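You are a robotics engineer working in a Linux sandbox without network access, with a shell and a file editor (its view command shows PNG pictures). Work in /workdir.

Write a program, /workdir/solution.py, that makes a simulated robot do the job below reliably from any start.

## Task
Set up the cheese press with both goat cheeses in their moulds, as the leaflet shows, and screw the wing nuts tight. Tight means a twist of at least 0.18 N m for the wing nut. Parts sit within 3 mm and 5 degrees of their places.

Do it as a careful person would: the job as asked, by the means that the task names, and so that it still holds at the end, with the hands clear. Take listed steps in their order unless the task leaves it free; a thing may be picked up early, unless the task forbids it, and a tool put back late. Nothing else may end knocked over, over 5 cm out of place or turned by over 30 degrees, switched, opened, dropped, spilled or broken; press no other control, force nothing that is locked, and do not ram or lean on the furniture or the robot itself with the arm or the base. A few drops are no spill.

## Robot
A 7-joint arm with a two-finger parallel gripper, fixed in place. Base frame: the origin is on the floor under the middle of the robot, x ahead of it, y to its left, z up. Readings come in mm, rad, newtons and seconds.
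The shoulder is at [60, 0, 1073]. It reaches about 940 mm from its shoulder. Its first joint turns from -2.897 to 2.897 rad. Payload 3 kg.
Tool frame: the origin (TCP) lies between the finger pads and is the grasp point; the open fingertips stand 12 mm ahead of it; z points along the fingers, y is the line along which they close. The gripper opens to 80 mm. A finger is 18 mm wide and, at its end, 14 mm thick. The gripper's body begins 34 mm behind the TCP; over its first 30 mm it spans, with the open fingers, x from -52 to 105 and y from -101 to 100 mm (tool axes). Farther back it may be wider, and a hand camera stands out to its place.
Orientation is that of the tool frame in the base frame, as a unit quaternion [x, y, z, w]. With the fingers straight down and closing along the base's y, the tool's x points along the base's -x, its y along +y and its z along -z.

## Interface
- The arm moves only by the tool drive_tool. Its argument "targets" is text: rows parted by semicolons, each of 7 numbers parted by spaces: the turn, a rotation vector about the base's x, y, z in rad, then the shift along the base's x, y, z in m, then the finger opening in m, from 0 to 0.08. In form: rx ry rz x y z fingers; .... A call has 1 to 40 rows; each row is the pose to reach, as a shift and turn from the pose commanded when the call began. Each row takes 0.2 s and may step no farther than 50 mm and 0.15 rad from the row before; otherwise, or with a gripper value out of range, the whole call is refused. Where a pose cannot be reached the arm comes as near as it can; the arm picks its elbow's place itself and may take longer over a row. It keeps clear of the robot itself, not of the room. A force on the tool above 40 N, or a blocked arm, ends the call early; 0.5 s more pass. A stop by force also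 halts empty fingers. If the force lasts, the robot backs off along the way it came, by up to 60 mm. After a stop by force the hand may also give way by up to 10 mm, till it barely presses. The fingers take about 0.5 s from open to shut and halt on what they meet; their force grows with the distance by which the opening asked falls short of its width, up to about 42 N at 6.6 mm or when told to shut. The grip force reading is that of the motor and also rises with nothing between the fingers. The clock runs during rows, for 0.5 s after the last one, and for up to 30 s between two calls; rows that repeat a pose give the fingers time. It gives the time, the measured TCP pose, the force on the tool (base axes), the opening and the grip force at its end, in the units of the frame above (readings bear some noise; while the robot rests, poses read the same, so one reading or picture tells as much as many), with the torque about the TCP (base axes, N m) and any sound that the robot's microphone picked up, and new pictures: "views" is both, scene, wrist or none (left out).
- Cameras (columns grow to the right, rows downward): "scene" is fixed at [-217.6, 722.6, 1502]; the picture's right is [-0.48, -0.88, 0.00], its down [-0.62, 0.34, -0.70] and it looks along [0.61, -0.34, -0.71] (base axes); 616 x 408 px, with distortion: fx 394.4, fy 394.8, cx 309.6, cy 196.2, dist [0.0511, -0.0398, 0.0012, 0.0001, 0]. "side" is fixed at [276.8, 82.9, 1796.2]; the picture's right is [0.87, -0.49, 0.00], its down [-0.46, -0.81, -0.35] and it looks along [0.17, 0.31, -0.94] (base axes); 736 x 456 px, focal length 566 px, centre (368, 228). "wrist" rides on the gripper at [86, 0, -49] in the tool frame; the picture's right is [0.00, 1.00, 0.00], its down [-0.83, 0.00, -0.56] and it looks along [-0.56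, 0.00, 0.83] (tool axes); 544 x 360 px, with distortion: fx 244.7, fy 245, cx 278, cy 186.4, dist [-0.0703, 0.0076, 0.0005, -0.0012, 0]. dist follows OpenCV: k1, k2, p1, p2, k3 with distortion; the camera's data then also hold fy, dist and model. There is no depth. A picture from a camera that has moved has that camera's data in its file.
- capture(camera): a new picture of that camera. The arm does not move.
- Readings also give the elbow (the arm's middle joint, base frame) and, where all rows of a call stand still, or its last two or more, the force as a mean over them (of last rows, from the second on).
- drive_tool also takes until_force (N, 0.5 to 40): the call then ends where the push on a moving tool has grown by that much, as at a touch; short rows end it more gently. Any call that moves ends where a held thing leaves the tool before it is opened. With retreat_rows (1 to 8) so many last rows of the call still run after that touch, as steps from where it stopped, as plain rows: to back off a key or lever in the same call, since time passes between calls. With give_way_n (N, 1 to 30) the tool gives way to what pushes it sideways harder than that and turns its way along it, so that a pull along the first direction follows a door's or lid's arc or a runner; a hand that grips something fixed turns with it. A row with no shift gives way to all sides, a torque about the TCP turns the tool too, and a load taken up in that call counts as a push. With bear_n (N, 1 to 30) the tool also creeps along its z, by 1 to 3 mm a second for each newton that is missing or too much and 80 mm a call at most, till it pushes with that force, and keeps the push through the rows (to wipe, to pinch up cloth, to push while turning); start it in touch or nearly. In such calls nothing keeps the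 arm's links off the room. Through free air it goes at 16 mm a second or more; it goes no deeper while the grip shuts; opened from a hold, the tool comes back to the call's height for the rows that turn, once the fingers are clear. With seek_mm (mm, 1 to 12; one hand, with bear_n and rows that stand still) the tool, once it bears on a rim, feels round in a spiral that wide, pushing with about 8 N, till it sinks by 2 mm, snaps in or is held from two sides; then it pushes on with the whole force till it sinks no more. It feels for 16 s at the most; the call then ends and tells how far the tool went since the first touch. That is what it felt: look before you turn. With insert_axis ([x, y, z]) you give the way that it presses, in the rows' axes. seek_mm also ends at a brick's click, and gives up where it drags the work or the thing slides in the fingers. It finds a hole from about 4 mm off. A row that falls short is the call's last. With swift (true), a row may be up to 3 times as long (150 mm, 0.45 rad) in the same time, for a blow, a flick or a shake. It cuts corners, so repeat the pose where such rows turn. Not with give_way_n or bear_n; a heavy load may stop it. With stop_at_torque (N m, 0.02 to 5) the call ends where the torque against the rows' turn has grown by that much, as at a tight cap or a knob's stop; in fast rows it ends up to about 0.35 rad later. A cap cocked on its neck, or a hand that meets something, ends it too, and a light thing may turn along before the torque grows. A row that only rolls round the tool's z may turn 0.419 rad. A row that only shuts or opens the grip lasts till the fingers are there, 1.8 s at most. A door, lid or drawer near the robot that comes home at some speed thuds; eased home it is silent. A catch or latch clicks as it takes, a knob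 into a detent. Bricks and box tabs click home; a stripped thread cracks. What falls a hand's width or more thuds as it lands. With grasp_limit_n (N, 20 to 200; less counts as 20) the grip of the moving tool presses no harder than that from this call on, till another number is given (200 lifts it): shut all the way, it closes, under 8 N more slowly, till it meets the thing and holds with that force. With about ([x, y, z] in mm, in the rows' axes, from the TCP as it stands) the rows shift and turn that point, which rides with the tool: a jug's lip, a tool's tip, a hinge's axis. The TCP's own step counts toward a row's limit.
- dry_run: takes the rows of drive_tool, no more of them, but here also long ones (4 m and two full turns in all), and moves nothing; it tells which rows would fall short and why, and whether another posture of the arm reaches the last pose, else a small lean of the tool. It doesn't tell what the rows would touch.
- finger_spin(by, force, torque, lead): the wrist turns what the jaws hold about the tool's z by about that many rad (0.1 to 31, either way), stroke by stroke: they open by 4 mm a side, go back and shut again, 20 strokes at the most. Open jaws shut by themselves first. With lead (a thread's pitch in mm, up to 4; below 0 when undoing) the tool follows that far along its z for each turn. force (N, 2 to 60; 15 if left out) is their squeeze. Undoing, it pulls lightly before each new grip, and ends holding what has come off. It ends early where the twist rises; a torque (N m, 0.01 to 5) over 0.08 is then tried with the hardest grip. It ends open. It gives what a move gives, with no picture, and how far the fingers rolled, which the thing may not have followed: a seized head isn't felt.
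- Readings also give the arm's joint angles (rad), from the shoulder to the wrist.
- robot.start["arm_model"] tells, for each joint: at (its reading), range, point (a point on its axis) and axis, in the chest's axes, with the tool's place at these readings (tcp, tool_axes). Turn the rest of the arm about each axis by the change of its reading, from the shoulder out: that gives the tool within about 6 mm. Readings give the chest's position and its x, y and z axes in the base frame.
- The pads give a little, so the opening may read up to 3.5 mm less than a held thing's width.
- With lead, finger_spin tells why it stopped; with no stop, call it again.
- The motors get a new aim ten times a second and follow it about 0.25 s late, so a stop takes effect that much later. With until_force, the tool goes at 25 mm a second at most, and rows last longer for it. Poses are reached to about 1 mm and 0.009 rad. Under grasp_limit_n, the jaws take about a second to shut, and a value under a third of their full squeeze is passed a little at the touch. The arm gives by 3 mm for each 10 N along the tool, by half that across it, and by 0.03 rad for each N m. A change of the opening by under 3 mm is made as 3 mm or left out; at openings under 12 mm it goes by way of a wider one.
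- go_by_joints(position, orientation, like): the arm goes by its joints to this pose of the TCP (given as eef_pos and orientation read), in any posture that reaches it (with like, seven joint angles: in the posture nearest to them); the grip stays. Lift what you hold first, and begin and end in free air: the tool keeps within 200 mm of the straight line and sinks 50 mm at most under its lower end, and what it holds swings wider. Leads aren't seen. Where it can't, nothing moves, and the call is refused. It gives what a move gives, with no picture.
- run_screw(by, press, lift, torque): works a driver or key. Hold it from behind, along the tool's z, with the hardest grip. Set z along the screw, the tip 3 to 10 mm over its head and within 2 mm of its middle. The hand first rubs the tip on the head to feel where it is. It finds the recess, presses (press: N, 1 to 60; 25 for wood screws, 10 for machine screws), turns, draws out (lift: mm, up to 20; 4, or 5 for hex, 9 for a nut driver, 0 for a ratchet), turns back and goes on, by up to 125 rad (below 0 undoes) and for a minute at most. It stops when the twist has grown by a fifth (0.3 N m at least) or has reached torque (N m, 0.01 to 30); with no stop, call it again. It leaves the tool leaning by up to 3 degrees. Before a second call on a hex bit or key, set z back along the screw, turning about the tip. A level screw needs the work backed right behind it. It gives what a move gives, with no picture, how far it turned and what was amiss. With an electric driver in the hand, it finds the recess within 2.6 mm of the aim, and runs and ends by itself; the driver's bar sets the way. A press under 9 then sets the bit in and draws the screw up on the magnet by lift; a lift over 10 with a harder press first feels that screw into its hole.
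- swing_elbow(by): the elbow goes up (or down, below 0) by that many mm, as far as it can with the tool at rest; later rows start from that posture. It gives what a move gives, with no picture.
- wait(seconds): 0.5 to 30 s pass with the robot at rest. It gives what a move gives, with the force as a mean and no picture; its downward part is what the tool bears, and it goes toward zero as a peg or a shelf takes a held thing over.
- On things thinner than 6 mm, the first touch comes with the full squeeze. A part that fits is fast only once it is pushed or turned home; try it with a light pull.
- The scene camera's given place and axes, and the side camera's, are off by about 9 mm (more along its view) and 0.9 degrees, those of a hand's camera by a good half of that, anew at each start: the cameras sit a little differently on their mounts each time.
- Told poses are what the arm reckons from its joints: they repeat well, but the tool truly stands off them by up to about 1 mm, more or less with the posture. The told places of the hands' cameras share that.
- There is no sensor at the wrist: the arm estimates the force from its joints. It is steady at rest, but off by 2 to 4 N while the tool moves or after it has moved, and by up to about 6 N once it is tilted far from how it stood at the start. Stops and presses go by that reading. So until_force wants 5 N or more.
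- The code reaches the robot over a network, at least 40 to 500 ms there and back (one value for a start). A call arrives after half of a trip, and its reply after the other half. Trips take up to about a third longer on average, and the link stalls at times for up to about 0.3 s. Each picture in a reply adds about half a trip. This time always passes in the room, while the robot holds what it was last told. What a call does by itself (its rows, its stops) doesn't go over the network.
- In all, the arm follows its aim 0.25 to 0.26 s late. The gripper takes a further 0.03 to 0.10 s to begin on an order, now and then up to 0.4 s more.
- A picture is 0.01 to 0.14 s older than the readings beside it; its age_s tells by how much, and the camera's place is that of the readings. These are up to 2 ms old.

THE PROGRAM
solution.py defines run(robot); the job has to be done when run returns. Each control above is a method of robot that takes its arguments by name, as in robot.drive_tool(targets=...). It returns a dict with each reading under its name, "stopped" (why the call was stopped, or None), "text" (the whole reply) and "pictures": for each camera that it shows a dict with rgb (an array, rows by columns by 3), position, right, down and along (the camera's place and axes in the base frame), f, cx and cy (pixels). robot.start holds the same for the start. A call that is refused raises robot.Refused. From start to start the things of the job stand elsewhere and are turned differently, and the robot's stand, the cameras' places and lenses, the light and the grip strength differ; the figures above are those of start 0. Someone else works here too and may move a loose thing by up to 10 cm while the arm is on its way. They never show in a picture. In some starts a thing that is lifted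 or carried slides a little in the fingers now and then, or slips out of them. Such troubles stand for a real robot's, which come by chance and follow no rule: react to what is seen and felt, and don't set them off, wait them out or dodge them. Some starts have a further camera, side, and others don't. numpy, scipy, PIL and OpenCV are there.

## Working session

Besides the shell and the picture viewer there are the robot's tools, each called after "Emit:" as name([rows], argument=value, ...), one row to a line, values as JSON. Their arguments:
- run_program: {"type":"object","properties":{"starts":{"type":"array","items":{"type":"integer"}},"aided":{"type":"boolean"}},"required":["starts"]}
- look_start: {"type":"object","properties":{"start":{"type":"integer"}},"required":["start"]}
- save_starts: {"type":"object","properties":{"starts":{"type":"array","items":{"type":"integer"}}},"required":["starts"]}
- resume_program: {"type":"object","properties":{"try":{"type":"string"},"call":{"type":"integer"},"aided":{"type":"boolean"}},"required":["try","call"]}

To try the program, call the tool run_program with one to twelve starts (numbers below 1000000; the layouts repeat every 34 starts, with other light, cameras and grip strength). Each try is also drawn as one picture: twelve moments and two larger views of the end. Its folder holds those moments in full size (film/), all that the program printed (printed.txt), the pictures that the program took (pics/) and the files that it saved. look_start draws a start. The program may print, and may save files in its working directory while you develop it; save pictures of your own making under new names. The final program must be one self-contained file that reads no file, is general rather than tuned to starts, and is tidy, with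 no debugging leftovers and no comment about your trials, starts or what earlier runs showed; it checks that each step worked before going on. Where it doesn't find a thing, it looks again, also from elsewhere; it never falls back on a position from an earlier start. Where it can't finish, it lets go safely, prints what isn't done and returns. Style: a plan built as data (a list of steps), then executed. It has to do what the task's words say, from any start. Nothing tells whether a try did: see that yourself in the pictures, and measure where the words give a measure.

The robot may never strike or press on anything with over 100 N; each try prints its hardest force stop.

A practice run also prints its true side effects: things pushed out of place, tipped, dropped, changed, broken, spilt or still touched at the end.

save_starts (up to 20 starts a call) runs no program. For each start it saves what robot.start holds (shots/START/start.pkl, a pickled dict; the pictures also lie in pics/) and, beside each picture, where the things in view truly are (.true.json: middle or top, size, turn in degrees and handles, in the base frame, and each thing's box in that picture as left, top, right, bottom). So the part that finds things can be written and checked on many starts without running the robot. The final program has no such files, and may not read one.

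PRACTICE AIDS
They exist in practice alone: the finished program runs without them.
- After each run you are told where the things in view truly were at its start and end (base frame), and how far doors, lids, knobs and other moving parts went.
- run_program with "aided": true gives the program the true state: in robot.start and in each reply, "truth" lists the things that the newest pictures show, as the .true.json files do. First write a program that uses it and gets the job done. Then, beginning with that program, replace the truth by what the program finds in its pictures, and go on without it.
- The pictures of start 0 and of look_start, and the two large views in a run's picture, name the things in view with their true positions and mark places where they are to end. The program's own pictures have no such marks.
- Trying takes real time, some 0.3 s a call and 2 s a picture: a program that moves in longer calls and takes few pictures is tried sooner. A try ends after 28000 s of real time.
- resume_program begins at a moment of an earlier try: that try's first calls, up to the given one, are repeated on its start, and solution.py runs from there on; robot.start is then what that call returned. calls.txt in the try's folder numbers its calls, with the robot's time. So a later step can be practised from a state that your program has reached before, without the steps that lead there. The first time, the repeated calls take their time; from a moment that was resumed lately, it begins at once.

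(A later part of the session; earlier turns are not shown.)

```bash
cd /workdir && cat src/e_arm.py src/f_room.py src/g_bench.py
```

```text
# ---------------------------------------------------------------- the arm

DOWN = np.diag([-1.0, 1.0, -1.0])
OPEN, RELEASE = 80.0, 9.0


class Setback(Exception):
    """A step did not go as it should; the text says what was seen or felt."""


class Kinematics:
    """Works out joint angles for many tool poses at once."""

    def __init__(self, start):
        model = start["arm_model"]
        chest = Pose(np.transpose(start["chest axes"]), start["chest position"])
        self.at, (self.low, self.high) = np.array(model["at"]), np.transpose(model["range"]).astype(float)
        self.low[3] = 0.5   # short of a stretched elbow
        self.points, self.axes = chest(model["point"]), unit(np.array(model["axis"])) @ chest.R.T
        self.tool = Pose(Rotation.from_quat(start["orientation"]).as_matrix(), start["eef_pos"])
        self.shoulder = self.points[0]

    def chain(self, q):
        R, p = np.tile(np.eye(3), (len(q), 1, 1)), np.zeros((len(q), 3))
        axes, points = [], []
        for axis, point, change in zip(self.axes, self.points, (q - self.at).T):
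            axes.append(R @ axis)
            points.append(R @ point + p)
            R = R @ Rotation.from_rotvec(change[:, None] * axis).as_matrix()
            p = points[-1] - R @ point
        return R @ self.tool.R, R @ self.tool.p + p, np.stack(axes, 1), np.stack(points, 1)

    def azimuth(self, p):
        return heading((p - self.shoulder).T)

    def upright_at(self, p, yaw=0.0):
        """Fingers straight down at p, with the camera toward the robot when yaw is 0."""
        return Pose(turn(Z, self.azimuth(np.asarray(p)) + yaw) @ DOWN, p)

    def toward(self, q, goal_R, goal_p, free, damping):
        """How far the tool is off the goals, and the least change of the free joints that brings it nearer."""
        R, p, axes, points = self.chain(q)
        miss = np.c_[(goal_p - p) / 400, Rotation.from_matrix(goal_R @ R.transpose(0, 2, 1)).as_rotvec()]
        rates = np.concatenate([np.cross(axes, p[:, None] - points) / 400, axes], 2) * np.reshape(free, (-1, 1))
        step = rates @ np.linalg.solve(rates.transpose(0, 2, 1) @ rates + damping * np.eye(6), miss[..., None])
        return np.linalg.norm(miss, axis=1), step[..., 0]

    def slack(self, q):
        return np.minimum(q - self.low, self.high - q).min(-1)

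    def solve(self, poses):
        """Joint angles with the elbow up, and how far they stay from their stops (below 0: out of reach)."""
        goal_R, goal_p = np.array([pose.R for pose in poses]), np.array([pose.p for pose in poses])
        q = np.tile([0.0, 0.5, 0.0, 1.8, 0.0, 0.85, 0.0], (len(poses), 1))
        q[:, 0] = np.radians(self.azimuth(goal_p))
        spin, middle = goal_R.transpose(0, 2, 1) @ self.chain(q)[0], (self.low[6] + self.high[6]) / 2
        q[:, 6] -= np.arctan2(spin[:, 1, 0] - spin[:, 0, 1], spin[:, 0, 0] + spin[:, 1, 1])
        for i in range(1, 24):
            error, step = self.toward(q, goal_R, goal_p, np.arange(7) != 2, 0.05 * 0.7 ** i)
            q[:, :6] = (q + step.clip(-0.4, 0.4)).clip(self.low, self.high)[:, :6]
            q[:, 6] = (q[:, 6] + step[:, 6] - middle + np.pi) % (2 * np.pi) + middle - np.pi
        return q, np.where(error < 0.002, self.slack(q), -error - 0.1)

    def follow(self, joints, poses):
        """The joint angles that the arm goes through along the poses, or None if it meets a stop or has to jump."""
        track, least = [joints[None]], min(self.slack(joints) - 0.01, 0.02)
        for pose in poses:
            q = track[-1]
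            for _ in range(2):
                error, step = self.toward(q, pose.R, pose.p, 1, 1e-4)
                q = q + step
            if error[0] > 0.02 or self.slack(q[0]) < least or np.abs(q - track[-1]).max() > 0.6:
                return None
            track.append(q)
        return np.vstack(track[1:])


class Hand:
    """Drives the tool and keeps its latest readings."""

    def __init__(self, robot):
        self.robot, self.arm, self.mount = robot, Kinematics(robot.start), Mount()
        self.opening, self.bias = OPEN, Pose()
        self.read(robot.start)

    def read(self, reply):
        self.reply, self.view = reply, None
        told = Pose(Rotation.from_quat(reply["orientation"]).as_matrix(), reply["eef_pos"])
        self.pose = Pose(self.bias.R @ told.R, told.p + self.bias.p)
        self.width, self.twist = reply["grip_width"], -float(self.pose.R[:, 2] @ reply["moment"])
        self.joints = np.array(reply["joint angles"])
        if "wrist" in (reply.get("pictures") or {}):
            self.see(reply["pictures"]["wrist"])

    def see(self, picture):
        """The camera's told place is finer than the tool's, so it also corrects the latter."""
        self.view = View(picture, self.mount, self.width)
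        seen = self.view.tool()
        self.bias = self.bias.nudged(0.5 * self.pose.step_to(seen))
        self.pose = seen
        return self.view

    def look(self):
        return self.view or self.see(self.robot.capture(camera="wrist")["pictures"]["wrist"])

    def drive(self, poses, openings=None, origin=None, **options):
        """Run through the poses, one a row, and tell why the robot stopped early, if it did.

        origin is the pose last asked for, where a load keeps the tool off it."""
        openings = [self.opening] * len(poses) if openings is None else openings
        for first in range(0, len(poses), 40):
            start = origin if origin and not first else self.pose
            rows = [np.r_[start.step_to(pose) * (1, 1, 1, 1e-3, 1e-3, 1e-3), opening / 1000]
                    for pose, opening in zip(poses[first:first + 40], openings[first:])]
            extra = {k: v for k, v in options.items() if k != "views" or first + 40 >= len(poses)}
            self.read(self.robot.drive_tool(targets=";".join(" ".join(f"{v:.6f}" for v in row) for row in rows), **extra))
            self.opening = openings[first + len(rows) - 1]
            if self.reply["stopped"]:
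                return self.reply["stopped"]
            if np.linalg.norm(self.pose.step_to(poses[first + len(rows) - 1]) * (80, 80, 80, 1, 1, 1)) > 9:
                return "it fell short"
        return None

    def line(self, goal, pace=30.0, settle=1, **options):
        return self.drive(between(self.pose, goal, pace) + [goal] * settle, **options)

    def raise_elbow(self):
        """The elbow wanders sideways as the tool moves about, while all poses are planned with it up."""
        for _ in range(3):
            if min(abs(self.joints[1:3])) > 0.33:
                self.read(self.robot.swing_elbow(by=200))

    def grip(self, opening, rows=2, **options):
        return self.drive([self.pose] * rows, [float(np.clip(opening, 0, OPEN))] * rows, **options)


def between(a, b, pace=30.0, twist=None, ease=False):
    """Poses along the straight way from a to b; twist is the roll about the tool's z, in degrees."""
    swing = shortest_turn(a.R[:, 2], b.R[:, 2])
    rest = (swing @ a.R).T @ b.R
    roll = heading(rest[:, 0])
    if twist is not None:
        roll += 360 * round((twist - roll) / 360)
    swing = Rotation.from_matrix(swing).as_rotvec()
    count = max(np.linalg.norm(b.p - a.p) / pace, np.hypot(np.linalg.norm(swing), np.radians(roll)) / 0.13, 1)
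    speeds = np.ones(int(np.ceil(count)))
    if ease and count > 2:
        speeds = np.r_[0.4, speeds, 0.4]
    return [Pose(Rotation.from_rotvec(swing * t).as_matrix() @ a.R @ turn(Z, roll * t), a.p + (b.p - a.p) * t)
            for t in np.cumsum(speeds) / speeds.sum()]


def divided(poses, pace):
    """The way from the first of the poses through the others, in steps no longer than pace."""
    return [step for a, b in zip(poses, poses[1:]) for step in between(a, b, pace)]


# ---------------------------------------------------------------- keeping clear

def shell(front, back, spacing):
    """Points on the skin of a block between two rectangles, each given as (x0, x1, y0, y1, z)."""
    front, back = np.array(front, float), np.array(back, float)
    depths = np.linspace(0, 1, int(abs(back[4] - front[4]) / spacing) + 2)
    points = []
    for t in depths:
        x0, x1, y0, y1, z = front + (back - front) * t
        points += [(x, y, z) for x in np.linspace(x0, x1, int((x1 - x0) / spacing) + 2)
                   for y in np.linspace(y0, y1, int((y1 - y0) / spacing) + 2)
                   if t in (0, 1) or x in (x0, x1) or y in (y0, y1)]
    return np.array(points)


FINGER_SKIN = np.vstack([shell((-9, 9, 0, 14, 12), (-9, 9, 0, 15, -6), 5),
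                         shell((-10, 10, 4, 16, -8), (-10.5, 10.5, 2, 26, -34), 8)])
BODY_SKIN = np.vstack([shell((-20, 20, -101, 101, -34), (-31, 31, -102, 102, -100), 11),
                       shell((-52, -20, -17, 17, -40), (-52, -20, -17, 17, -85), 11),
                       shell((-34, 34, -102, 102, -105), (-45, 45, -95, 95, -150), 25),
                       shell((-45, 45, -45, 45, -105), (-55, 55, -55, 55, -260), 30),
                       NOMINAL_MOUNT(shell((-14, 14, -14, 14, 1), (-14, 14, -14, 14, -27), 10)),
                       np.linspace((86, 0, -58), (30, 0, -88), 8)])
BALL = unit(np.array([(x, y, z) for x in (-1, 0, 1) for y in (-1, 0, 1) for z in (-1, 0) if x or y or z], float))


def placed(points, poses):
    return points @ np.array([pose.R.T for pose in poses]) + np.array([pose.p for pose in poses])[:, None]


def column(body, pose, xy, grow):
    """The heights at which upright lines through xy enter and leave a convex body."""
    normals = body.planes[:, :3] @ pose.R.T
    rest = xy @ normals[:, :2].T + (body.planes[:, 3] - normals @ pose.p - grow)
    level = -rest / np.where(np.abs(normals[:, 2]) < 1e-6, 1e-6, normals[:, 2])
    roof = normals[:, 2] > -1e-6
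    return level[..., ~roof].max(-1), level[..., roof].min(-1)


def finger_points(poses, opening):
    """Points on both fingers at each pose, for one opening or one for each."""
    skin = FINGER_SKIN + Y * np.reshape(opening, (-1, 1, 1)) / 2
    return placed(np.concatenate([skin, skin * (1, -1, 1)], 1), poses)


class Relief:
    """The height of everything on the table. What is clear of it may also rise or sink there straight.

    unknown is how high things may stand that are not among those given."""
    CELL = 1.5
    MARGINS = np.array([0, 1.5, 3, 4.5, 6, 9, 12, 18])

    def __init__(self, things, table_z, unknown=0.0):
        self.table_z = table_z
        corners = np.vstack([[(600, 0, 0)]] + [t.pose(t.shape.corners) for t in things])[:, :2]
        self.origin = corners.min(0) - 30
        top = np.full(((corners.max(0) + 30 - self.origin) / self.CELL).astype(int), table_z + unknown, np.float32)
        for thing in things:
            for body, *hollows in thing.shape.solids:
                cells = ((thing.pose(body.corners)[:, :2] - self.origin) / self.CELL).astype(int)
                window = tuple(slice(a, b + 2) for a, b in zip(cells.min(0), cells.max(0)))
                xy = np.moveaxis(np.mgrid[window], 0, -1) * self.CELL + self.origin
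                low, high = column(body, thing.pose, xy, 0.3)
                for hollow in hollows:
                    floor, roof = column(hollow, thing.pose, xy, 0.3)
                    high = np.where((roof >= high - 0.01) & (hollow.distance(
                        thing.pose.inv()(np.dstack([xy, high - 3]))) < -0.5), floor, high)
                top[window] = np.maximum(top[window], np.where(high > low, high - 0.3, 0))
        discs = [cv2.getStructuringElement(cv2.MORPH_ELLIPSE, (2 * round(m / self.CELL) + 1,) * 2) for m in self.MARGINS]
        self.tops = np.stack([cv2.dilate(top, disc) for disc in discs], -1)

    def heights(self, points):
        cells = np.rint((points[..., :2] - self.origin) / self.CELL).astype(int).clip(0, np.array(self.tops.shape[:2]) - 1)
        return self.tops[cells[..., 0], cells[..., 1]]

    def room(self, points, above=np.inf):
        """For each set of points, the widest margin that it keeps (-1 if none); upward, no more than above."""
        gaps = (points[..., 2:] - self.heights(points)).min(-2)
        return np.r_[-1, self.MARGINS][(gaps >= np.minimum(self.MARGINS, above).clip(0.7)).sum(-1)]

    def finger_room(self, poses, opening, above=1.0):
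        return self.room(finger_points(poses, opening), above)

    def shortfall(self, points, margin=1):
        """For each set of points, how far it must rise to just touch the heights widened by MARGINS[margin]."""
        return (self.heights(points)[..., margin] - points[..., 2]).max(-1)

    def arm_room(self, arm, poses, joints):
        """The margin that the hand's body and the forearm keep at each pose."""
        points = arm.chain(joints)[3]
        links = [points[:, 4:5] + (points[:, 3:4] - points[:, 4:5]) * t + BALL * 85 for t in (0, 0.3, 0.6)]
        return self.room(np.concatenate([placed(BODY_SKIN, poses)] + links, 1))

    def postures(self, arm, poses):
        """Joint angles for the poses, their distance from the stops, and the margin that the arm keeps."""
        joints, slack = arm.solve(poses)
        return joints, slack, self.arm_room(arm, poses, joints)


def route(hand, goal, relief, load=None, pace=38.0):
    """Poses that take the tool up, across and down to the goal, clear of everything; load: points it carries.

    Where it has to, the way across bows sideways, or the tool banks to keep the wrist from going straight."""
    here, arm = hand.pose, hand.arm
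    change = np.degrees(arm.solve([goal])[0][0] - hand.joints)
    twist = change[6] - change[0] - change[2]
    inward = unit((arm.shoulder - (here.p + goal.p) / 2) * (1, 1, 0))
    lowest = max(here.p[2], goal.p[2])
    far = np.linalg.norm((goal.p - here.p)[:2]) > 100
    detours = [(0, 0, 0), (80, 0, 0), (160, 0, 0), (-100, 0, 0), (0, 0.6, 0), (0, -0.6, 0), (0, 0, 170), (0, 0, -170)]
    ways = product((0, 15, 30, 50, 75, 100, 130, 170, 230, 300), detours)
    for rise, (bow, bank, roll) in sorted(ways, key=lambda way: way[0] + np.abs(way[1]) @ (0.5, 80, 0.2)):
        top, over = (pose.shifted(Z * (lowest + rise - pose.p[2])) for pose in (here, goal))
        across = between(top, over, pace, twist + roll, ease=True)
        swell = np.sin(np.linspace(0, np.pi, len(across) + 1)[1:])
        across = divided([top] + [pose.nudged(np.r_[inward * bank, inward * bow] * s) for pose, s in zip(across, swell)], 48)
        fine = divided([top] + across, 13)
        points = finger_points(fine, hand.opening)
        if load is not None:
            points = np.concatenate([points, placed(load, fine)], 1)
        if relief.room(points).min() < 12 or (far and points[..., 2].min() < relief.table_z + LOOSE_HEIGHT):
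            continue
        up, down = (between(a, b, pace, ease=True) if abs(a.p[2] - b.p[2]) > 1 else [] for a, b in ((here, top), (over, goal)))
        joints = arm.follow(hand.joints, up + fine + down)
        if joints is not None and relief.arm_room(arm, fine, joints[len(up):][:len(fine)]).min() >= 12:
            return up + across + down
    return None


def leaning(arm, target, yaw, lean):
    """The tool's axes over the target, with the fingers tipped away from the robot by lean."""
    return turn(Z, arm.azimuth(target)) @ turn(Y, -lean) @ turn(Z, yaw) @ DOWN


def viewpoint(arm, target, distance, yaw, lean):
    """The tool pose that aims the camera at the target."""
    R = leaning(arm, target, yaw, lean)
    return Pose(R, target - R @ NOMINAL_MOUNT(Z * distance))


# ---------------------------------------------------------------- what stands where

INVENTORY = {"base": 1, "leaflet": 1, "mould": 2, "cheese": 2, "pan": 1, "follower": 2, "bar": 1, "nut": 2,
             "mould board": 1, "curd board": 1}


class Bench:
    """The things on the table, kept up to date from the hand camera's pictures."""
    SWEEPS = [([], 0, 0, False), ([(-300, 60), (0, 90), (290, 70)], 70, 10, False),
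              ([(-380, 150), (-330, -120), (0, -140), (330, -120), (380, 150)], -30, 10, False), ([], 0, 0, True)]

    def __init__(self, hand):
        self.hand, self.arm, self.palette = hand, hand.arm, Palette()
        self.things, self.views, self.table_z = [], [], TABLE_Z
        self.base = None

    def of_kind(self, kind):
        return [t for t in self.things if t.kind == kind]

    def others(self, thing):
        return [t for t in self.things if t is not thing]

    def relief(self, without=None):
        return Relief(self.others(without), self.table_z)

    def ground(self, p):
        """A level pose on the table under p, turned as the press is."""
        return Pose(turn(Z, heading(self.base.pose.R[:, 0])), (p[0], p[1], self.table_z))

    def go(self, goal, relief=None, load=None, opening=None):
        """Move to the goal and take a picture there."""
        self.hand.opening = self.hand.opening if opening is None else opening
        way = route(self.hand, goal, relief or self.relief(), load)
        if way is None:
            raise Setback("there is no clear way for the hand")
        stopped = self.hand.drive(way + [goal], views="wrist")
        if stopped:
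            raise Setback(f"the hand was stopped on its way ({stopped})")
        self.hand.raise_elbow()
        self.views.append(self.hand.look())
        return self.views[-1]

    def look_at(self, target, distance, relief=None, unlike=(), subject=None):
        """Take a picture of the target, from about that far and from another side than the poses in unlike."""
        relief = relief or self.relief()
        poses = [viewpoint(self.arm, target, distance * k, yaw, lean) for k in (1, 1.25, 1.6, 2.1)
                 for yaw in range(-80, 190, 20) for lean in (-20, 0, 20, 40)]
        joints, slack, room = relief.postures(self.arm, poses)
        eyes = np.array([pose(NOMINAL_MOUNT.p) for pose in poses]) - target
        costs = np.linalg.norm(eyes, axis=1) / distance * 2 + 0.25 * np.abs(joints - self.hand.joints).max(1)
        costs += 4 * (0.72 - unit(eyes)[:, 2]).clip(0)
        for pose in unlike:
            costs += 6 * (unit(eyes) @ unit(pose(NOMINAL_MOUNT.p) - target) - 0.7).clip(0)
        clear = (slack > 0.2) & (room >= 18) & (relief.finger_room(poses, OPEN, np.inf) >= 18)
        order = [i for i in np.argsort(costs) if clear[i]]
        if subject:
            points = subject.pose(subject.shape.core)
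            shown = {i: unhidden(points, eyes[i] + target, self.others(subject)).mean() for i in order[:40]}
            order = sorted(shown, key=lambda i: costs[i] - 3 * shown[i])
        for i in order[:6]:
            if route(self.hand, poses[i], relief):
                return self.go(poses[i], relief, opening=OPEN)
        raise Setback("there is no place to look from")

    def overlook(self, zones, yaw, lean):
        """Take a picture of each zone from above everything."""
        ceiling = Relief([], self.table_z, LEAFLET_H)
        for zone in sorted(zones, key=lambda z: np.linalg.norm(z - self.hand.pose.p)):
            poses = [viewpoint(self.arm, zone, distance, yaw, lean) for distance in range(300, 640, 10)]
            slack = self.arm.solve(poses)[1]
            high = [pose for pose, s in zip(poses, slack) if pose.p[2] > self.table_z + LEAFLET_H + 42 and s > 0.05]
            relief = self.relief() if self.of_kind("leaflet") else ceiling
            if high and route(self.hand, high[0], relief):
                self.go(high[0], relief, opening=OPEN)

    def find_base(self):
        ceiling = Relief([], self.table_z, LEAFLET_H)
        self.hand.line(self.hand.pose.shifted(Z * max(1100 - self.hand.pose.p[2], 1)))
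        for azimuth, radius in ((15, 430), (-25, 480), (55, 480), (15, 620), (-70, 430), (100, 430)):
            spot = self.arm.shoulder * (1, 1, 0) + turn(Z, azimuth) @ X * radius
            self.go(self.arm.upright_at(spot + Z * 1130), ceiling)
            middle = Pose(turn(Z, azimuth), spot * 1.1 + Z * TABLE_Z)
            for base in Search("base", self.views[-2:], [], self.palette, middle, (380, 560)).find(1):
                away = base.pose.R[:, 1] @ (base.pose.p - self.arm.shoulder) > 0
                base.pose = Pose(turn(Z, heading(base.pose.R[:, 0]) + 180 * (not away)), (*base.pose.p[:2], TABLE_Z))
                return base
        raise Setback("the press's base is nowhere to be seen")

    def survey(self):
        """Find the base, learn on it how the camera sits, and find everything else."""
        self.base = self.find_base()
        self.things = [self.base]
        zones = self.base.pose([(-290, 40, 0), (0, 40, 0), (270, 50, 0)])
        self.overlook(zones, 0, 0)
        self.overlook(zones, 140, 20)
        fit([self.base], self.views, reaches=(20, 16, 12, 9, 6, 4, 3, 2), mount=self.hand.mount)
        self.palette.adapt(self.base, self.views)
        self.complete(["leaflet"])
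        far_views, close = list(self.views), []
        relief = Relief(self.things, self.table_z, LOOSE_HEIGHT if self.of_kind("leaflet") else LEAFLET_H)
        for _ in range(3):
            close.append(self.look_at(self.base.pose(Z * 45), 210, relief, [view.tool() for view in close]))
        fit([self.base], self.views, reaches=(8, 6, 4, 3, 2, 2, 1.5, 1, 1), mount=self.hand.mount)
        self.base.quality = support(self.base, close)[0]
        if not self.base.sure():
            raise Setback("the pictures of the base do not agree with one another")
        self.views = far_views
        self.complete(INVENTORY)

    def missing(self, kind):
        return INVENTORY[kind] - sum(t.sure() for t in self.of_kind(kind))

    def search(self, kinds, middle, reach, wide=False):
        """Search the latest pictures for what is missing or doubtful of these kinds."""
        for kind in filter(self.missing, kinds):
            sure, doubtful = ([t for t in self.things if t.sure() == state] for state in (True, False))
            search = Search(kind, self.views[-9:], sure, self.palette, self.ground(middle), reach, wide)
            self.things = sure + likeliest(search.find(self.missing(kind)) + doubtful, {k: self.missing(k) for k in INVENTORY})

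    def complete(self, kinds):
        """Search the pictures for what is missing of these kinds, and take more of them while anything is."""
        for zones, yaw, lean, wide in self.SWEEPS:
            if any(map(self.missing, kinds)):
                self.overlook([self.base.pose((u, v, 0)) for u, v in zones], yaw, lean)
                self.search(kinds, self.base.pose(Y * 40), (570, 330), wide)

    def refit(self, thing, hold, held):
        """Fit a thing to the pictures, and tell how well the latest bears it out (None: it does not show there)."""
        others = self.others(thing) + list(held)
        if support(thing, self.views[-1:], others)[1] < 2 * thing.shape.radius:
            return None
        trial = Thing(thing.kind, thing.pose)
        fit([trial], best_views(thing, self.views), others, (3, 2, 1.4, 1, 1), hold)
        share = support(trial, self.views[-1:], others)[0]
        if share > 0.35:
            thing.pose = trial.pose
        return share

    def review(self, thing, hold=3.0, held=()):
        """Check in the latest picture that the thing is where it was."""
        share = self.refit(thing, hold, held)
        if share is not None and share < 0.4:
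            thing.quality = 0.0
            raise Setback(f"the {thing.kind} is not where it was")

    def inspect(self, thing):
        """Look at a thing closely from two sides, and tell whether it is about where it was."""
        self.views = []
        for _ in range(2):
            self.look_at(thing.centre(), 130 + 0.6 * thing.shape.radius, None, [v.tool() for v in self.views], thing)
        kind = KINDS[thing.kind]
        upright = kind.sections and (thing.pose.tilt() < 40 or not kind.tumbles)
        poses = leanings(thing.kind, thing.pose) if upright else [thing.pose] + attitudes(thing.kind, thing.centre(), kind.tumbles)
        found = best_fit(thing.kind, poses, self.views, self.others(thing), self.palette)
        if found.sure():
            thing.pose, thing.quality = found.pose, found.quality
        return found.sure()

    def refind(self, thing):
        """Look for a thing that is not where it was: nearby first, then everywhere."""
        print(f"Looking for the {thing.kind} again.")
        self.things, self.views = self.others(thing), []
        twins = [t for t in self.of_kind(thing.kind) if t.sure()]
        try:
            relief = Relief(self.things, self.table_z, LOOSE_HEIGHT)
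            for _ in range(3):
                self.look_at(thing.centre(), 270, relief, [view.tool() for view in self.views])
            for wide in (False, True):
                self.search([thing.kind], thing.centre(), [150 + thing.shape.radius] * 2, wide)
            self.complete([thing.kind])
        finally:
            found = [t for t in self.of_kind(thing.kind) if t.quality and t not in twins][:1]
            self.things = [t for t in self.things if t not in found] + [thing]
        if not found:
            raise Setback(f"the {thing.kind} is nowhere to be seen")
        thing.pose = found[0].pose

    def locate(self, thing):
        """Bring a thing's pose up to date, wherever it has got to."""
        if not (thing.quality and self.inspect(thing)):
            thing.quality = 0.0
            self.refind(thing)
            if not self.inspect(thing):
                raise Setback(f"what looked like the {thing.kind} is not it")

    def clearings(self, thing, relief):
        """Level spots beside and before the press, those near the thing and within easy reach first."""
        spots = self.base.pose([(x, y, 0) for x in range(-360, 361, 30) for y in range(-90, 91, 30)])
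        heights = relief.heights(spots[:, None] + [turn(Z, a) @ X * r for r in range(0, 49, 8) for a in range(0, 360, 15)])
        spots[:, 2] = heights[..., 0].mean(1)
        spots = spots[(heights[..., 3].max(1) - heights[..., 0].min(1) < 2.5) & (spots[:, 2] < self.table_z + BOARD_H + 3)]
        hands = [[self.arm.upright_at(spot + Z * 16, yaw) for spot in spots] for yaw in (0, 90)]
        cramped = sum(relief.postures(self.arm, poses)[2] < 9 for poses in hands if poses)
        reach = np.linalg.norm((spots - self.arm.shoulder)[:, :2], axis=1)
        way = np.linalg.norm(spots - thing.pose.p, axis=1)
        return spots[np.argsort(way + 3 * (np.abs(reach - 560) - 120).clip(0) + 400 * cramped)]
```

```bash
cd /workdir && cat src/h_grips.py src/i_moves.py src/j_screw.py
```

```text
# ---------------------------------------------------------------- ways to hold the parts

class Grip:
    """The tool's pose in a part's frame, the width that it holds there, and how little it is liked.

    A makeshift grip only serves to bring the part to where it can be taken better."""

    def __init__(self, pose, width, cost=0.0, gap=7.0, makeshift=False):
        self.pose, self.width, self.cost, self.opening, self.makeshift = pose, width, cost, width + 2 * gap, makeshift


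def pinch(x, y, tips, yaw, pitch):
    """Fingers from above, leaning by pitch about the line on which they close, with their lowest corner at tips."""
    R, lean = turn(Z, yaw) @ DOWN @ turn(Y, pitch), np.radians(pitch)
    return Pose(R, (x, y, tips + 7 * np.cos(lean) + 9 * abs(np.sin(lean))) - 5 * R[:, 2])


def grips_for(thing, relief):
    if thing.kind == "nut":
        return nut_grips(thing, relief)
    if thing.kind == "pan":
        return [Grip(pinch(x, side * 38, 6, yaw, pitch), 2, (pitch / 15) ** 2 + abs(x) / 3, gap) for x in (0, -4, 4)
                for side in SIDES for yaw in (0, 180) for pitch in range(-40, 41, 10) for gap in (6, 3.5)]
    if thing.kind == "bar":
        return list(bar_grips())
    width, tips = {"mould": (56, MOULD_H - 18), "cheese": (46, CHEESE_H - 14), "follower": (22, FOLLOWER_H - 15)}[thing.kind]
    if thing.pose.tilt() < 40:
        return [Grip(pinch(0, 0, tips, yaw, pitch), width, (pitch / 18) ** 2 + 7 / gap, gap)
                for yaw in range(0, 360, 15) for pitch in range(-60, 61, 10) for gap in (7, 3.5)]
    level = heading(thing.pose.R[2])
    return [Grip(pinch(0, 0, tips - 3, level + yaw, pitch), width) for yaw in (0, 180) for pitch in range(-180, 180, 5)]


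def bar_grips():
    """Pinches across the bar, also shallow ones, and askew ones that take it by two opposite edges."""
    for roll, depth, x, side, pitch, gap in product(range(-50, 51, 5), (11, 8, 5.5, 4), range(-105, 106, 15), SIDES,
                                                    (0, -10, 10, -20, 20, -35, 35), (7, 4.5)):
        cos, sin = np.cos(np.radians(roll)), abs(np.sin(np.radians(roll)))
        if depth > 3.9 + abs(pitch) / 14:
            tool = pinch(x * side, 0, BAR_H / 2 * cos - 15 * sin - depth, 90 + 90 * side, pitch)
            cost = (pitch / 15) ** 2 + (roll / 10) ** 2 + abs(x - 15) / 20 + 30 / depth + 7 / gap
            yield Grip(Pose(turn(X, roll), Z * BAR_H / 2) @ tool, 30 * cos + BAR_H * sin, cost, gap,
                       abs(roll) > 10 or abs(x) > 70)


def bite(tools, points):
    """How closing jaws meet the points, for each tool pose: the middle and the width of what they hold, how far
    within its pad the weaker contact lies, and a cost for contacts that are askew, pointed or off the pads' middle."""
    x, y, z = np.moveaxis(placed(points, [tool.inv() for tool in tools]), -1, 0)
    depth = np.minimum(9 - np.abs(x), 12 - z)
    fronts = np.array([np.where(depth > -1, side * y, -99) for side in SIDES])
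    reach = fronts.max(-1)
    touched = (fronts > reach[..., None] - 0.8) & (depth > 0)
    low, high = (sign * np.where(touched, sign * np.array([x, z])[:, None], 99).min(-1) for sign in (1, -1))
    width = reach.sum(0)
    askew = np.degrees(np.arctan2(np.linalg.norm((low.max(1) - high.min(1)).clip(0), axis=0), width))
    cost = (askew / 12) ** 2 + 4 / (2 + (high - low)[0].max(0).clip(0)) + np.abs(high + low)[0].max(0) / 16
    return (reach[1] - reach[0]) / 2, width, np.where(touched, depth, 0).max(-1).min(0) * (askew < 24), cost


def nut_grips(nut, relief):
    """Level pinches of a nut as it lies, from all sides and as low as the ground lets the fingers go.

    Only those across both wing tips, or across the boss of an upright nut, can set it on a rod."""
    points, wings = nut.pose(nut.shape.points), heading(nut.pose.R[:, 0])
    ways = [(yaw, along, lift, pitch) for yaw in range(0, 360, 15) for along in range(-16, 17, 4) for lift in (0, 7, 12)
            for pitch in (0, -5, 5, -15, 15, -25, 25, -35, 35, -45, 45)]
    tools = [pinch(*(nut.centre() + turn(Z, wings + yaw) @ X * along)[:2], points[:, 2].min() + lift, wings + yaw, pitch)
             for yaw, along, lift, pitch in ways]
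    middles, widths, holds, _ = bite(tools, points)
    keep = np.flatnonzero(holds > 2)
    tools = [tools[i] @ Pose(p=Y * middles[i]) for i in keep]
    grips = []
    for gap in (10.0, 6.0, 3.0):
        swept = np.concatenate([finger_points(tools, widths[keep] + 2 * g) for g in (0, gap / 2, gap)], 1)
        raised = [tool.shifted(Z * rise) for tool, rise in zip(tools, (relief.shortfall(swept) + 1.2).clip(0))]
        for i, tool, _, width, hold, cost in zip(keep, raised, *bite(raised, points)):
            yaw, _, _, pitch = ways[i]
            if hold > min(2 + 0.07 * abs(pitch), 3.2) and width > widths[i] - 2:
                proper = width > 40 if yaw % 180 == 90 else yaw % 180 == 0 and width > 17 and nut.pose.tilt() < 25
                cost += 8 / hold + (pitch / 45) ** 2 + 3 / gap
                grips.append(Grip(nut.pose.inv() @ tool, width, cost, gap, not proper))
    return grips


# ---------------------------------------------------------------- picking up and putting down

class Goal:
    """Where a part is to go.

    seats(): the poses that will do, which follow the guides as these are seen afresh; drop: how far above its seat
    the part may be let go; slack: how far above it may come to rest; press and force: how far and hard it is pushed."""

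    def __init__(self, seats, guides=(), drop=0.0, slack=3.0, press=6.0, force=8.0):
        self.seats, self.guides, self.drop, self.slack, self.press, self.force = seats, guides, drop, slack, press, force


class Mover:
    """Carries one part at a time."""
    SHIFTS = [(0, 0, 0), (0, 0, 0), (1.5, 0, 0), (-1.5, 0, 0), (0, 1.5, 0), (0, -1.5, 0)]
    SHOVE = 60.0

    def __init__(self, bench):
        self.bench, self.hand = bench, bench.hand
        self.held = self.in_hand = self.width = self.lay = None

    def strain(self, tools, opening, relief):
        """A cost for each tool pose: low where there is room and the joints are free, infinite where it can't be."""
        costs = np.full(len(tools), np.inf)
        fingers = relief.finger_room(tools, opening) if tools else []
        fit_for = [i for i, tool in enumerate(tools) if fingers[i] >= 1.5 and tool.R[2, 2] < 0.2]
        if fit_for:
            joints, slack, room = relief.postures(self.hand.arm, [tools[i] for i in fit_for])
            roll_left = np.minimum(joints - self.hand.arm.low, self.hand.arm.high - joints)[:, 6]
            cost = 6 / fingers[fit_for] + 15 / room.clip(1) + 0.35 / slack.clip(0.01, 0.8) + (joints[:, 4] / 1.8) ** 6
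            costs[fit_for] = np.where((room >= 4.5) & (slack > 0.03) & (roll_left > 0.3), cost, np.inf)
        return costs

    def landings(self, seats, in_hand, width, relief, drop):
        """The seats open to a part so held, cheapest first, each as its cost, index and tool pose for letting go."""
        tools = [seat @ in_hand.inv() for seat in seats]
        rises = (relief.shortfall(finger_points(tools, width + RELEASE)) + 2).clip(0, drop)
        tools = [tool.shifted(Z * rise) for tool, rise in zip(tools, rises)]
        costs = self.strain(tools, width + RELEASE, relief) + rises / 10
        return [(costs[i], i, tools[i]) for i in np.argsort(costs) if costs[i] < np.inf]

    def choose(self, thing, goals):
        """The first of the goals that can be reached, if any, and the grip that serves best to take the thing there."""
        around, without = self.bench.relief(), self.bench.relief(thing)
        every = sorted(grips_for(thing, without), key=lambda grip: grip.cost)
        for goal in goals:
            best, choice, seats = np.inf, None, goal.seats()
            grips = [grip for grip in every if seats and not (goal.guides and grip.makeshift)]
            while grips and grips[0].cost + 4 < best:
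                batch, grips = grips[:500], grips[500:]
                costs = self.strain([thing.pose @ g.pose for g in batch], [g.opening for g in batch], around)
                costs += [grip.cost for grip in batch]
                for i in np.argsort(costs)[:100]:
                    if costs[i] + 2 < best:
                        landings = self.landings(seats, batch[i].pose.inv(), batch[i].width, without, goal.drop)
                        if landings and costs[i] + landings[0][0] < best:
                            best, choice = costs[i] + landings[0][0], batch[i]
            if choice:
                return goal, choice
        return None, None

    def shove(self, thing):
        """Push a part that the fingers can't take a little way along the ground, to where they have most room."""
        hand, bench = self.hand, self.bench
        around, without = bench.relief(), bench.relief(thing)
        points, centre = thing.pose(thing.shape.skin), thing.centre()
        pushes, steps = [], np.arange(0, self.SHOVE + 1, 10)
        for way in (turn(Z, bearing) @ X for bearing in range(0, 360, 10)):
            if without.shortfall(points + way * steps[:, None, None], 0).max() > 4:
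                continue
            pinches = [pinch(*(centre + way * (self.SHOVE - 10))[:2], points[:, 2].min() + 4, yaw, pitch)
                       for yaw in range(0, 360, 20) for pitch in range(-45, 46, 15)]
            ease = np.sqrt(np.isfinite(self.strain(pinches, 40, without)).mean())
            in_line = points[np.abs((points - centre) @ np.cross(Z, way)) < 14]
            behind = centre + way * (((in_line - centre) @ way).min(initial=0) - 22)
            for yaw, lean in product(range(-90, 181, 15), (0, 15, 30, 45)):
                R = leaning(hand.arm, centre, yaw, lean)
                tool = Pose(R, behind - 12 * R[:, 2])
                rise = without.shortfall(finger_points([tool.shifted(way * step) for step in steps], 0)).max() + 3
                if centre[2] + rise < points[:, 2].max() - 5:
                    pushes.append((tool.shifted(Z * rise), way, rise / 3 - 60 * ease))
        costs = (self.strain([tool for tool, _, _ in pushes], 0, around) + [cost for _, _, cost in pushes]
                 + self.strain([tool.shifted(way * self.SHOVE) for tool, way, _ in pushes], 0, without))
        if costs.min(initial=np.inf) == np.inf:
            raise Setback(f"the {thing.kind} lies where the fingers can't take it")
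        tool, way, _ = pushes[costs.argmin()]
        print(f"Pushing the {thing.kind} to where it can be taken.")
        bench.go(Pose(tool.R, (*tool.p[:2], points[:, 2].max() + 35)), around, opening=0.0)
        bench.review(thing)
        if not hand.line(tool, 8, until_force=8):
            hand.line(tool.shifted(way * self.SHOVE), 5, until_force=8)
        thing.pose = thing.pose.shifted(way * max((hand.pose.p - tool.p) @ way - 10, 0))
        hand.line(hand.pose.shifted(-way * 4), settle=0)
        hand.line(hand.pose.shifted(Z * 45), 12)

    def rest(self, thing, attitudes):
        """The goal of lying in a clearing in one of the attitudes, with its top toward the robot if it is on its side."""
        relief, seats = self.bench.relief(thing), []
        for spot, R, yaw in product(self.bench.clearings(thing, relief), attitudes, range(-60, 121, 30)):
            R = turn(Z, self.hand.arm.azimuth(spot) + 180 - heading(R[:, 2]) + yaw) @ R
            seat = Pose(R, spot - np.r_[(R @ thing.shape.centre)[:2], (thing.shape.corners @ R[2]).min()])
            if len(seats) < 36 and relief.heights(seat(thing.shape.skin)).max() < spot[2] + 2.5:
                seats.append(seat)
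        return Goal(lambda: seats, drop=8.0, slack=8.0)

    def take(self, thing, grip):
        """Pick the thing up. Fingertips that have to be just over the ground feel for it first."""
        hand, bench = self.hand, self.bench
        tool = thing.pose @ grip.pose
        rise = thing.pose(thing.shape.corners)[:, 2].max() + 14 - finger_points([tool], grip.opening)[..., 2].min()
        bench.go(tool.shifted(Z * rise), opening=grip.opening)
        bench.review(thing)
        tool = thing.pose @ grip.pose
        low = bench.relief(thing).shortfall(finger_points([tool], grip.opening))[0] > -2.5
        above, short = tool.shifted(Z * (rise - 3)), tool.shifted(Z * 2 * low)
        stopped = hand.drive(between(hand.pose, above, 10) + between(above, short, 10) + [short], until_force=8)
        bench.views = []
        if low and not stopped:
            hand.line(tool.shifted(-Z * 5), 0.5, until_force=6)
            hand.line(Pose(tool.R, (*tool.p[:2], hand.pose.p[2] + 0.8)))
        if hand.pose.p[2] > tool.p[2] + 3:
            raise Setback(f"the fingers met something on their way down to the {thing.kind}")
        self.squeeze(thing.kind, grip.width)
        if hand.width < 1 or not (grip.makeshift or -4.5 < hand.width - grip.width < 2.5):
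            raise Setback(f"the fingers closed to {hand.width:.0f} mm on the {thing.kind}, not to {grip.width:.0f} mm")
        self.held, self.width, self.in_hand, self.lay = thing, hand.width, hand.pose.inv() @ thing.pose, thing.pose.R
        bench.things.remove(thing)
        stopped = hand.line(hand.pose.shifted(Z * 20), 6)
        if stopped or not self.holding():
            raise Setback(f"the {thing.kind} did not come up with the hand")

    def squeeze(self, kind, width):
        """Soft cheese is held with a few newtons, the thin mould with half the force."""
        if kind != "cheese":
            self.hand.grip(0, grasp_limit_n=20 if kind == "mould" else 200)
            return
        for short in (2.3, 3.0):
            self.hand.drive([self.hand.pose] * 4, [width + 4] + [width - short] * 3)
            if self.hand.reply["gripper_force"] > 2.5:
                return
        raise Setback("the fingers feel no cheese between them")

    def holding(self):
        return self.hand.reply["gripper_force"] > 1 and self.hand.width > max(self.width - 5, 1)

    def examine(self):
        """See from the latest picture how the held part sits in the fingers, where it may have slid."""
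        thing, views = self.held, [self.hand.look()]
        thing.pose = expected = self.hand.pose @ self.in_hand
        fit([thing], views, (), (3, 2, 1.4, 1, 1), hold=8)
        best = support(thing, views)[0]
        for x, z, pitch in np.ndindex(3, 4, 3):
            if best < 0.62:
                slid = self.hand.pose @ Pose(turn(Y, 12 * pitch - 12), (6 * x - 6, 0, 5 * z - 5)) @ self.hand.pose.inv()
                trial = Thing(thing.kind, slid @ expected)
                fit([trial], views, (), (5, 4, 3, 2, 1.4, 1, 1), hold=2)
                share = support(trial, views)[0]
                if share > best + 0.05:
                    thing.pose, best = trial.pose, share
        if best < 0.4 or not self.holding():
            raise Setback(f"the {thing.kind} has slipped in the fingers")
        self.in_hand = self.hand.pose.inv() @ thing.pose

    def carry(self, goal, clearance):
        """Bring the held part over the best of the goal's seats; tell which that is, and the tool's pose there."""
        relief, load = self.bench.relief(), self.in_hand(self.held.shape.skin)
        for _, index, tool in self.landings(goal.seats(), self.in_hand, self.width, relief, goal.drop)[:8]:
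            hover = tool.shifted(Z * (max(relief.shortfall(tool(load), 4), 0) + clearance))
            if route(self.hand, hover, relief, load):
                self.bench.go(hover, relief, load)
                return index, tool
        raise Setback(f"the {self.held.kind} can't be put down as it is held")

    def put(self, goal):
        """Lower the held part onto its seat, trying anew where it sticks, and let it go."""
        hand, bench, thing = self.hand, self.bench, self.held
        index, _ = self.carry(goal, 8)
        for shift in self.SHIFTS:
            self.examine()
            for guide in goal.guides:
                bench.review(guide, 20, [thing])
            seat = goal.seats()[index]
            landings = self.landings([seat], self.in_hand, self.width, bench.relief(), goal.drop)
            if not landings:
                raise Setback(f"the {thing.kind} can't be put down as it now sits in the fingers")
            tool = landings[0][2].shifted(np.array(shift))
            above = tool.shifted(Z * max(hand.pose.p[2] - tool.p[2], 3))
            near, home = tool.shifted(Z * 5), tool.shifted(-Z * goal.press)
            hand.line(above, 8, settle=0)
            hand.drive(between(above, near, 8) + between(near, home, 1.2), until_force=goal.force)
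            if goal.slack < hand.pose.p[2] - tool.p[2] < 6 and self.holding():
                hand.line(home, 0.6, until_force=goal.force + 4)
            if hand.pose.p[2] - tool.p[2] < goal.slack:
                return self.let_go(seat)
            if not self.holding():
                raise Setback(f"the {thing.kind} left the fingers short of its place")
            print(f"The {thing.kind} stuck {hand.pose.p[2] - tool.p[2]:.0f} mm above its place.")
            hand.line(above, 8, views="wrist")
            bench.views = [hand.look()]
        raise Setback(f"the {thing.kind} does not go down into its place")

    def let_go(self, seat):
        hand, thing = self.hand, self.held
        hand.grip(self.width + RELEASE + 2)
        thing.pose, self.held = seat, None
        self.bench.things.append(thing)
        hand.line(hand.pose.shifted(Z * 45), 12, views="wrist")
        self.bench.views = [hand.look()]

    def set_aside(self):
        """Lower the held part till it touches: in a clearing or, if none can be reached, where it is."""
        hand = self.hand
        try:
            self.carry(self.rest(self.held, [self.lay, (hand.pose @ self.in_hand).R]), 25)
        except Setback as setback:
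            print(f"While setting it aside: {setback}.")
        if self.holding():
            lowest = np.vstack([finger_points([hand.pose], hand.width)[0], hand.pose(BODY_SKIN)])[:, 2].min()
            hand.line(hand.pose.shifted(Z * (self.bench.table_z + 2 - lowest)), 1.0, until_force=7)

    def recover(self):
        """After a setback, set down what is still held and bring the empty hand up."""
        hand, thing = self.hand, self.held
        try:
            if thing and self.holding():
                self.set_aside()
        finally:
            if thing:
                thing.pose, thing.quality, self.held = hand.pose @ self.in_hand, 0.0, None
                thing.pose.p[2] = self.bench.table_z
                self.bench.things.append(thing)
            hand.grip(max(hand.width + RELEASE, 30))
        hand.line(hand.pose.shifted(Z * np.clip(self.bench.table_z + 150 - hand.pose.p[2], 1, 60)), 12)


# ---------------------------------------------------------------- turning the nuts

class Screwer:
    """Turns a nut on its rod in strokes of half a turn, holding its boss from above."""
    WOUND_BACK, CLEAR_OF_WINGS, BOSS, OVER_FOOT = 135.0, 56.0, 18.5, 14.5
    TIGHT = 0.42    # N m: enough over the 0.18 asked for to outweigh the noise of the arm's readings

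    def __init__(self, bench):
        self.bench, self.hand = bench, bench.hand
        self.start = self.at = self.aim = None
        self.idle_twists = []

    def pose(self, at):
        """The tool's pose so many degrees into a stroke, following the thread."""
        return Pose(self.start.R @ turn(Z, at), self.start.p - Z * THREAD_PITCH * at / 360)

    def roll(self, to, pace):
        return [self.pose(at) for at in np.linspace(self.at, to, int(np.ceil(abs(to - self.at) / pace)) + 1)[1:]]

    def move(self, poses, openings=None, **options):
        stopped = self.hand.drive(poses, openings, self.aim, **options)
        self.aim = self.hand.pose if stopped else poses[-1]
        return stopped

    def seize(self, nut):
        hand = self.hand
        self.start = hand.arm.upright_at(nut.pose(Z * self.OVER_FOOT), self.WOUND_BACK)
        self.at = (heading(self.start.R[:, 0]) - heading(nut.pose.R[:, 0]) + 20) % 180 - 20
        self.start.p[2] += THREAD_PITCH * self.at / 360
        self.aim = self.pose(self.at)
        self.bench.go(self.aim.shifted(Z * 36), opening=self.CLEAR_OF_WINGS)
        self.bench.review(nut)
        self.bench.views = []
        self.start.p[:2] = nut.pose(Z * 9)[:2]
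        self.aim = self.pose(self.at)
        if hand.line(self.aim, 10, until_force=8):
            raise Setback("the fingers met something on their way down to the nut")
        self.close()

    def close(self):
        self.idle_twists.append(self.hand.twist)
        self.hand.grip(0, grasp_limit_n=200)
        if abs(self.hand.width - self.BOSS) > 2.5:
            raise Setback(f"the fingers closed to {self.hand.width:.0f} mm, not on the nut's boss")

    def wind_back(self):
        self.start, self.at = self.start.shifted(-Z * THREAD_PITCH / 2), self.at - 180
        back = [Pose(self.start.R @ turn(Z, at), self.pose(self.at).p) for at in self.at + np.arange(7, -1, -1) * 22.5]
        rows = [self.aim] + back + back[-1:]
        if self.move(rows, [self.CLEAR_OF_WINGS] * len(rows)):
            raise Setback("the hand could not turn back around the nut")
        self.close()

    def turn(self, degrees, pace, twist):
        """Turn on by that much, at so many degrees a row; tell whether the twist grew by that much first."""
        while degrees > 0.5:
            if self.at > 179:
                self.wind_back()
            to = min(self.at + degrees, 180)
            rows = self.roll(to, pace)[:39]
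            stopped = self.move(rows + rows[-1:], stop_at_torque=twist)
            reached = (heading((self.start.R.T @ self.aim.R)[:, 0]) + 90) % 360 - 90
            degrees, self.at = degrees - (reached - self.at), reached
            if stopped and "torque" not in stopped:
                raise Setback(f"the nut could not be turned ({stopped})")
            if stopped:
                return True
        return False

    def tighten(self):
        """Turn on in ever smaller steps till three of them in a row have taken the twist of a tight nut."""
        twists, turned = [0.0] * 3, 0
        while np.mean(twists[-3:]) < self.TIGHT or min(twists[-3:]) < self.TIGHT / 2:
            if turned > 1440:
                raise Setback("the nut turns without getting tight")
            step = np.interp(max(twists[-2:]), (0.12, 0.2, self.TIGHT), (60, 24, 8))
            stopped = self.turn(step, 6, 0.7)
            twists.append(self.TIGHT if stopped else self.hand.twist - np.median(self.idle_twists))
            turned += step
        return np.mean(twists[-3:])

    def release(self, nut):
        """Let go, and note that the nut has come along with the fingers."""
        nut.pose = Pose(turn(Z, heading(self.aim.R[:, 0])), self.aim.p - Z * self.OVER_FOOT)
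        self.move([self.aim] * 2, [self.CLEAR_OF_WINGS] * 2)
        self.hand.line(self.hand.pose.shifted(Z * 40), 12)
```

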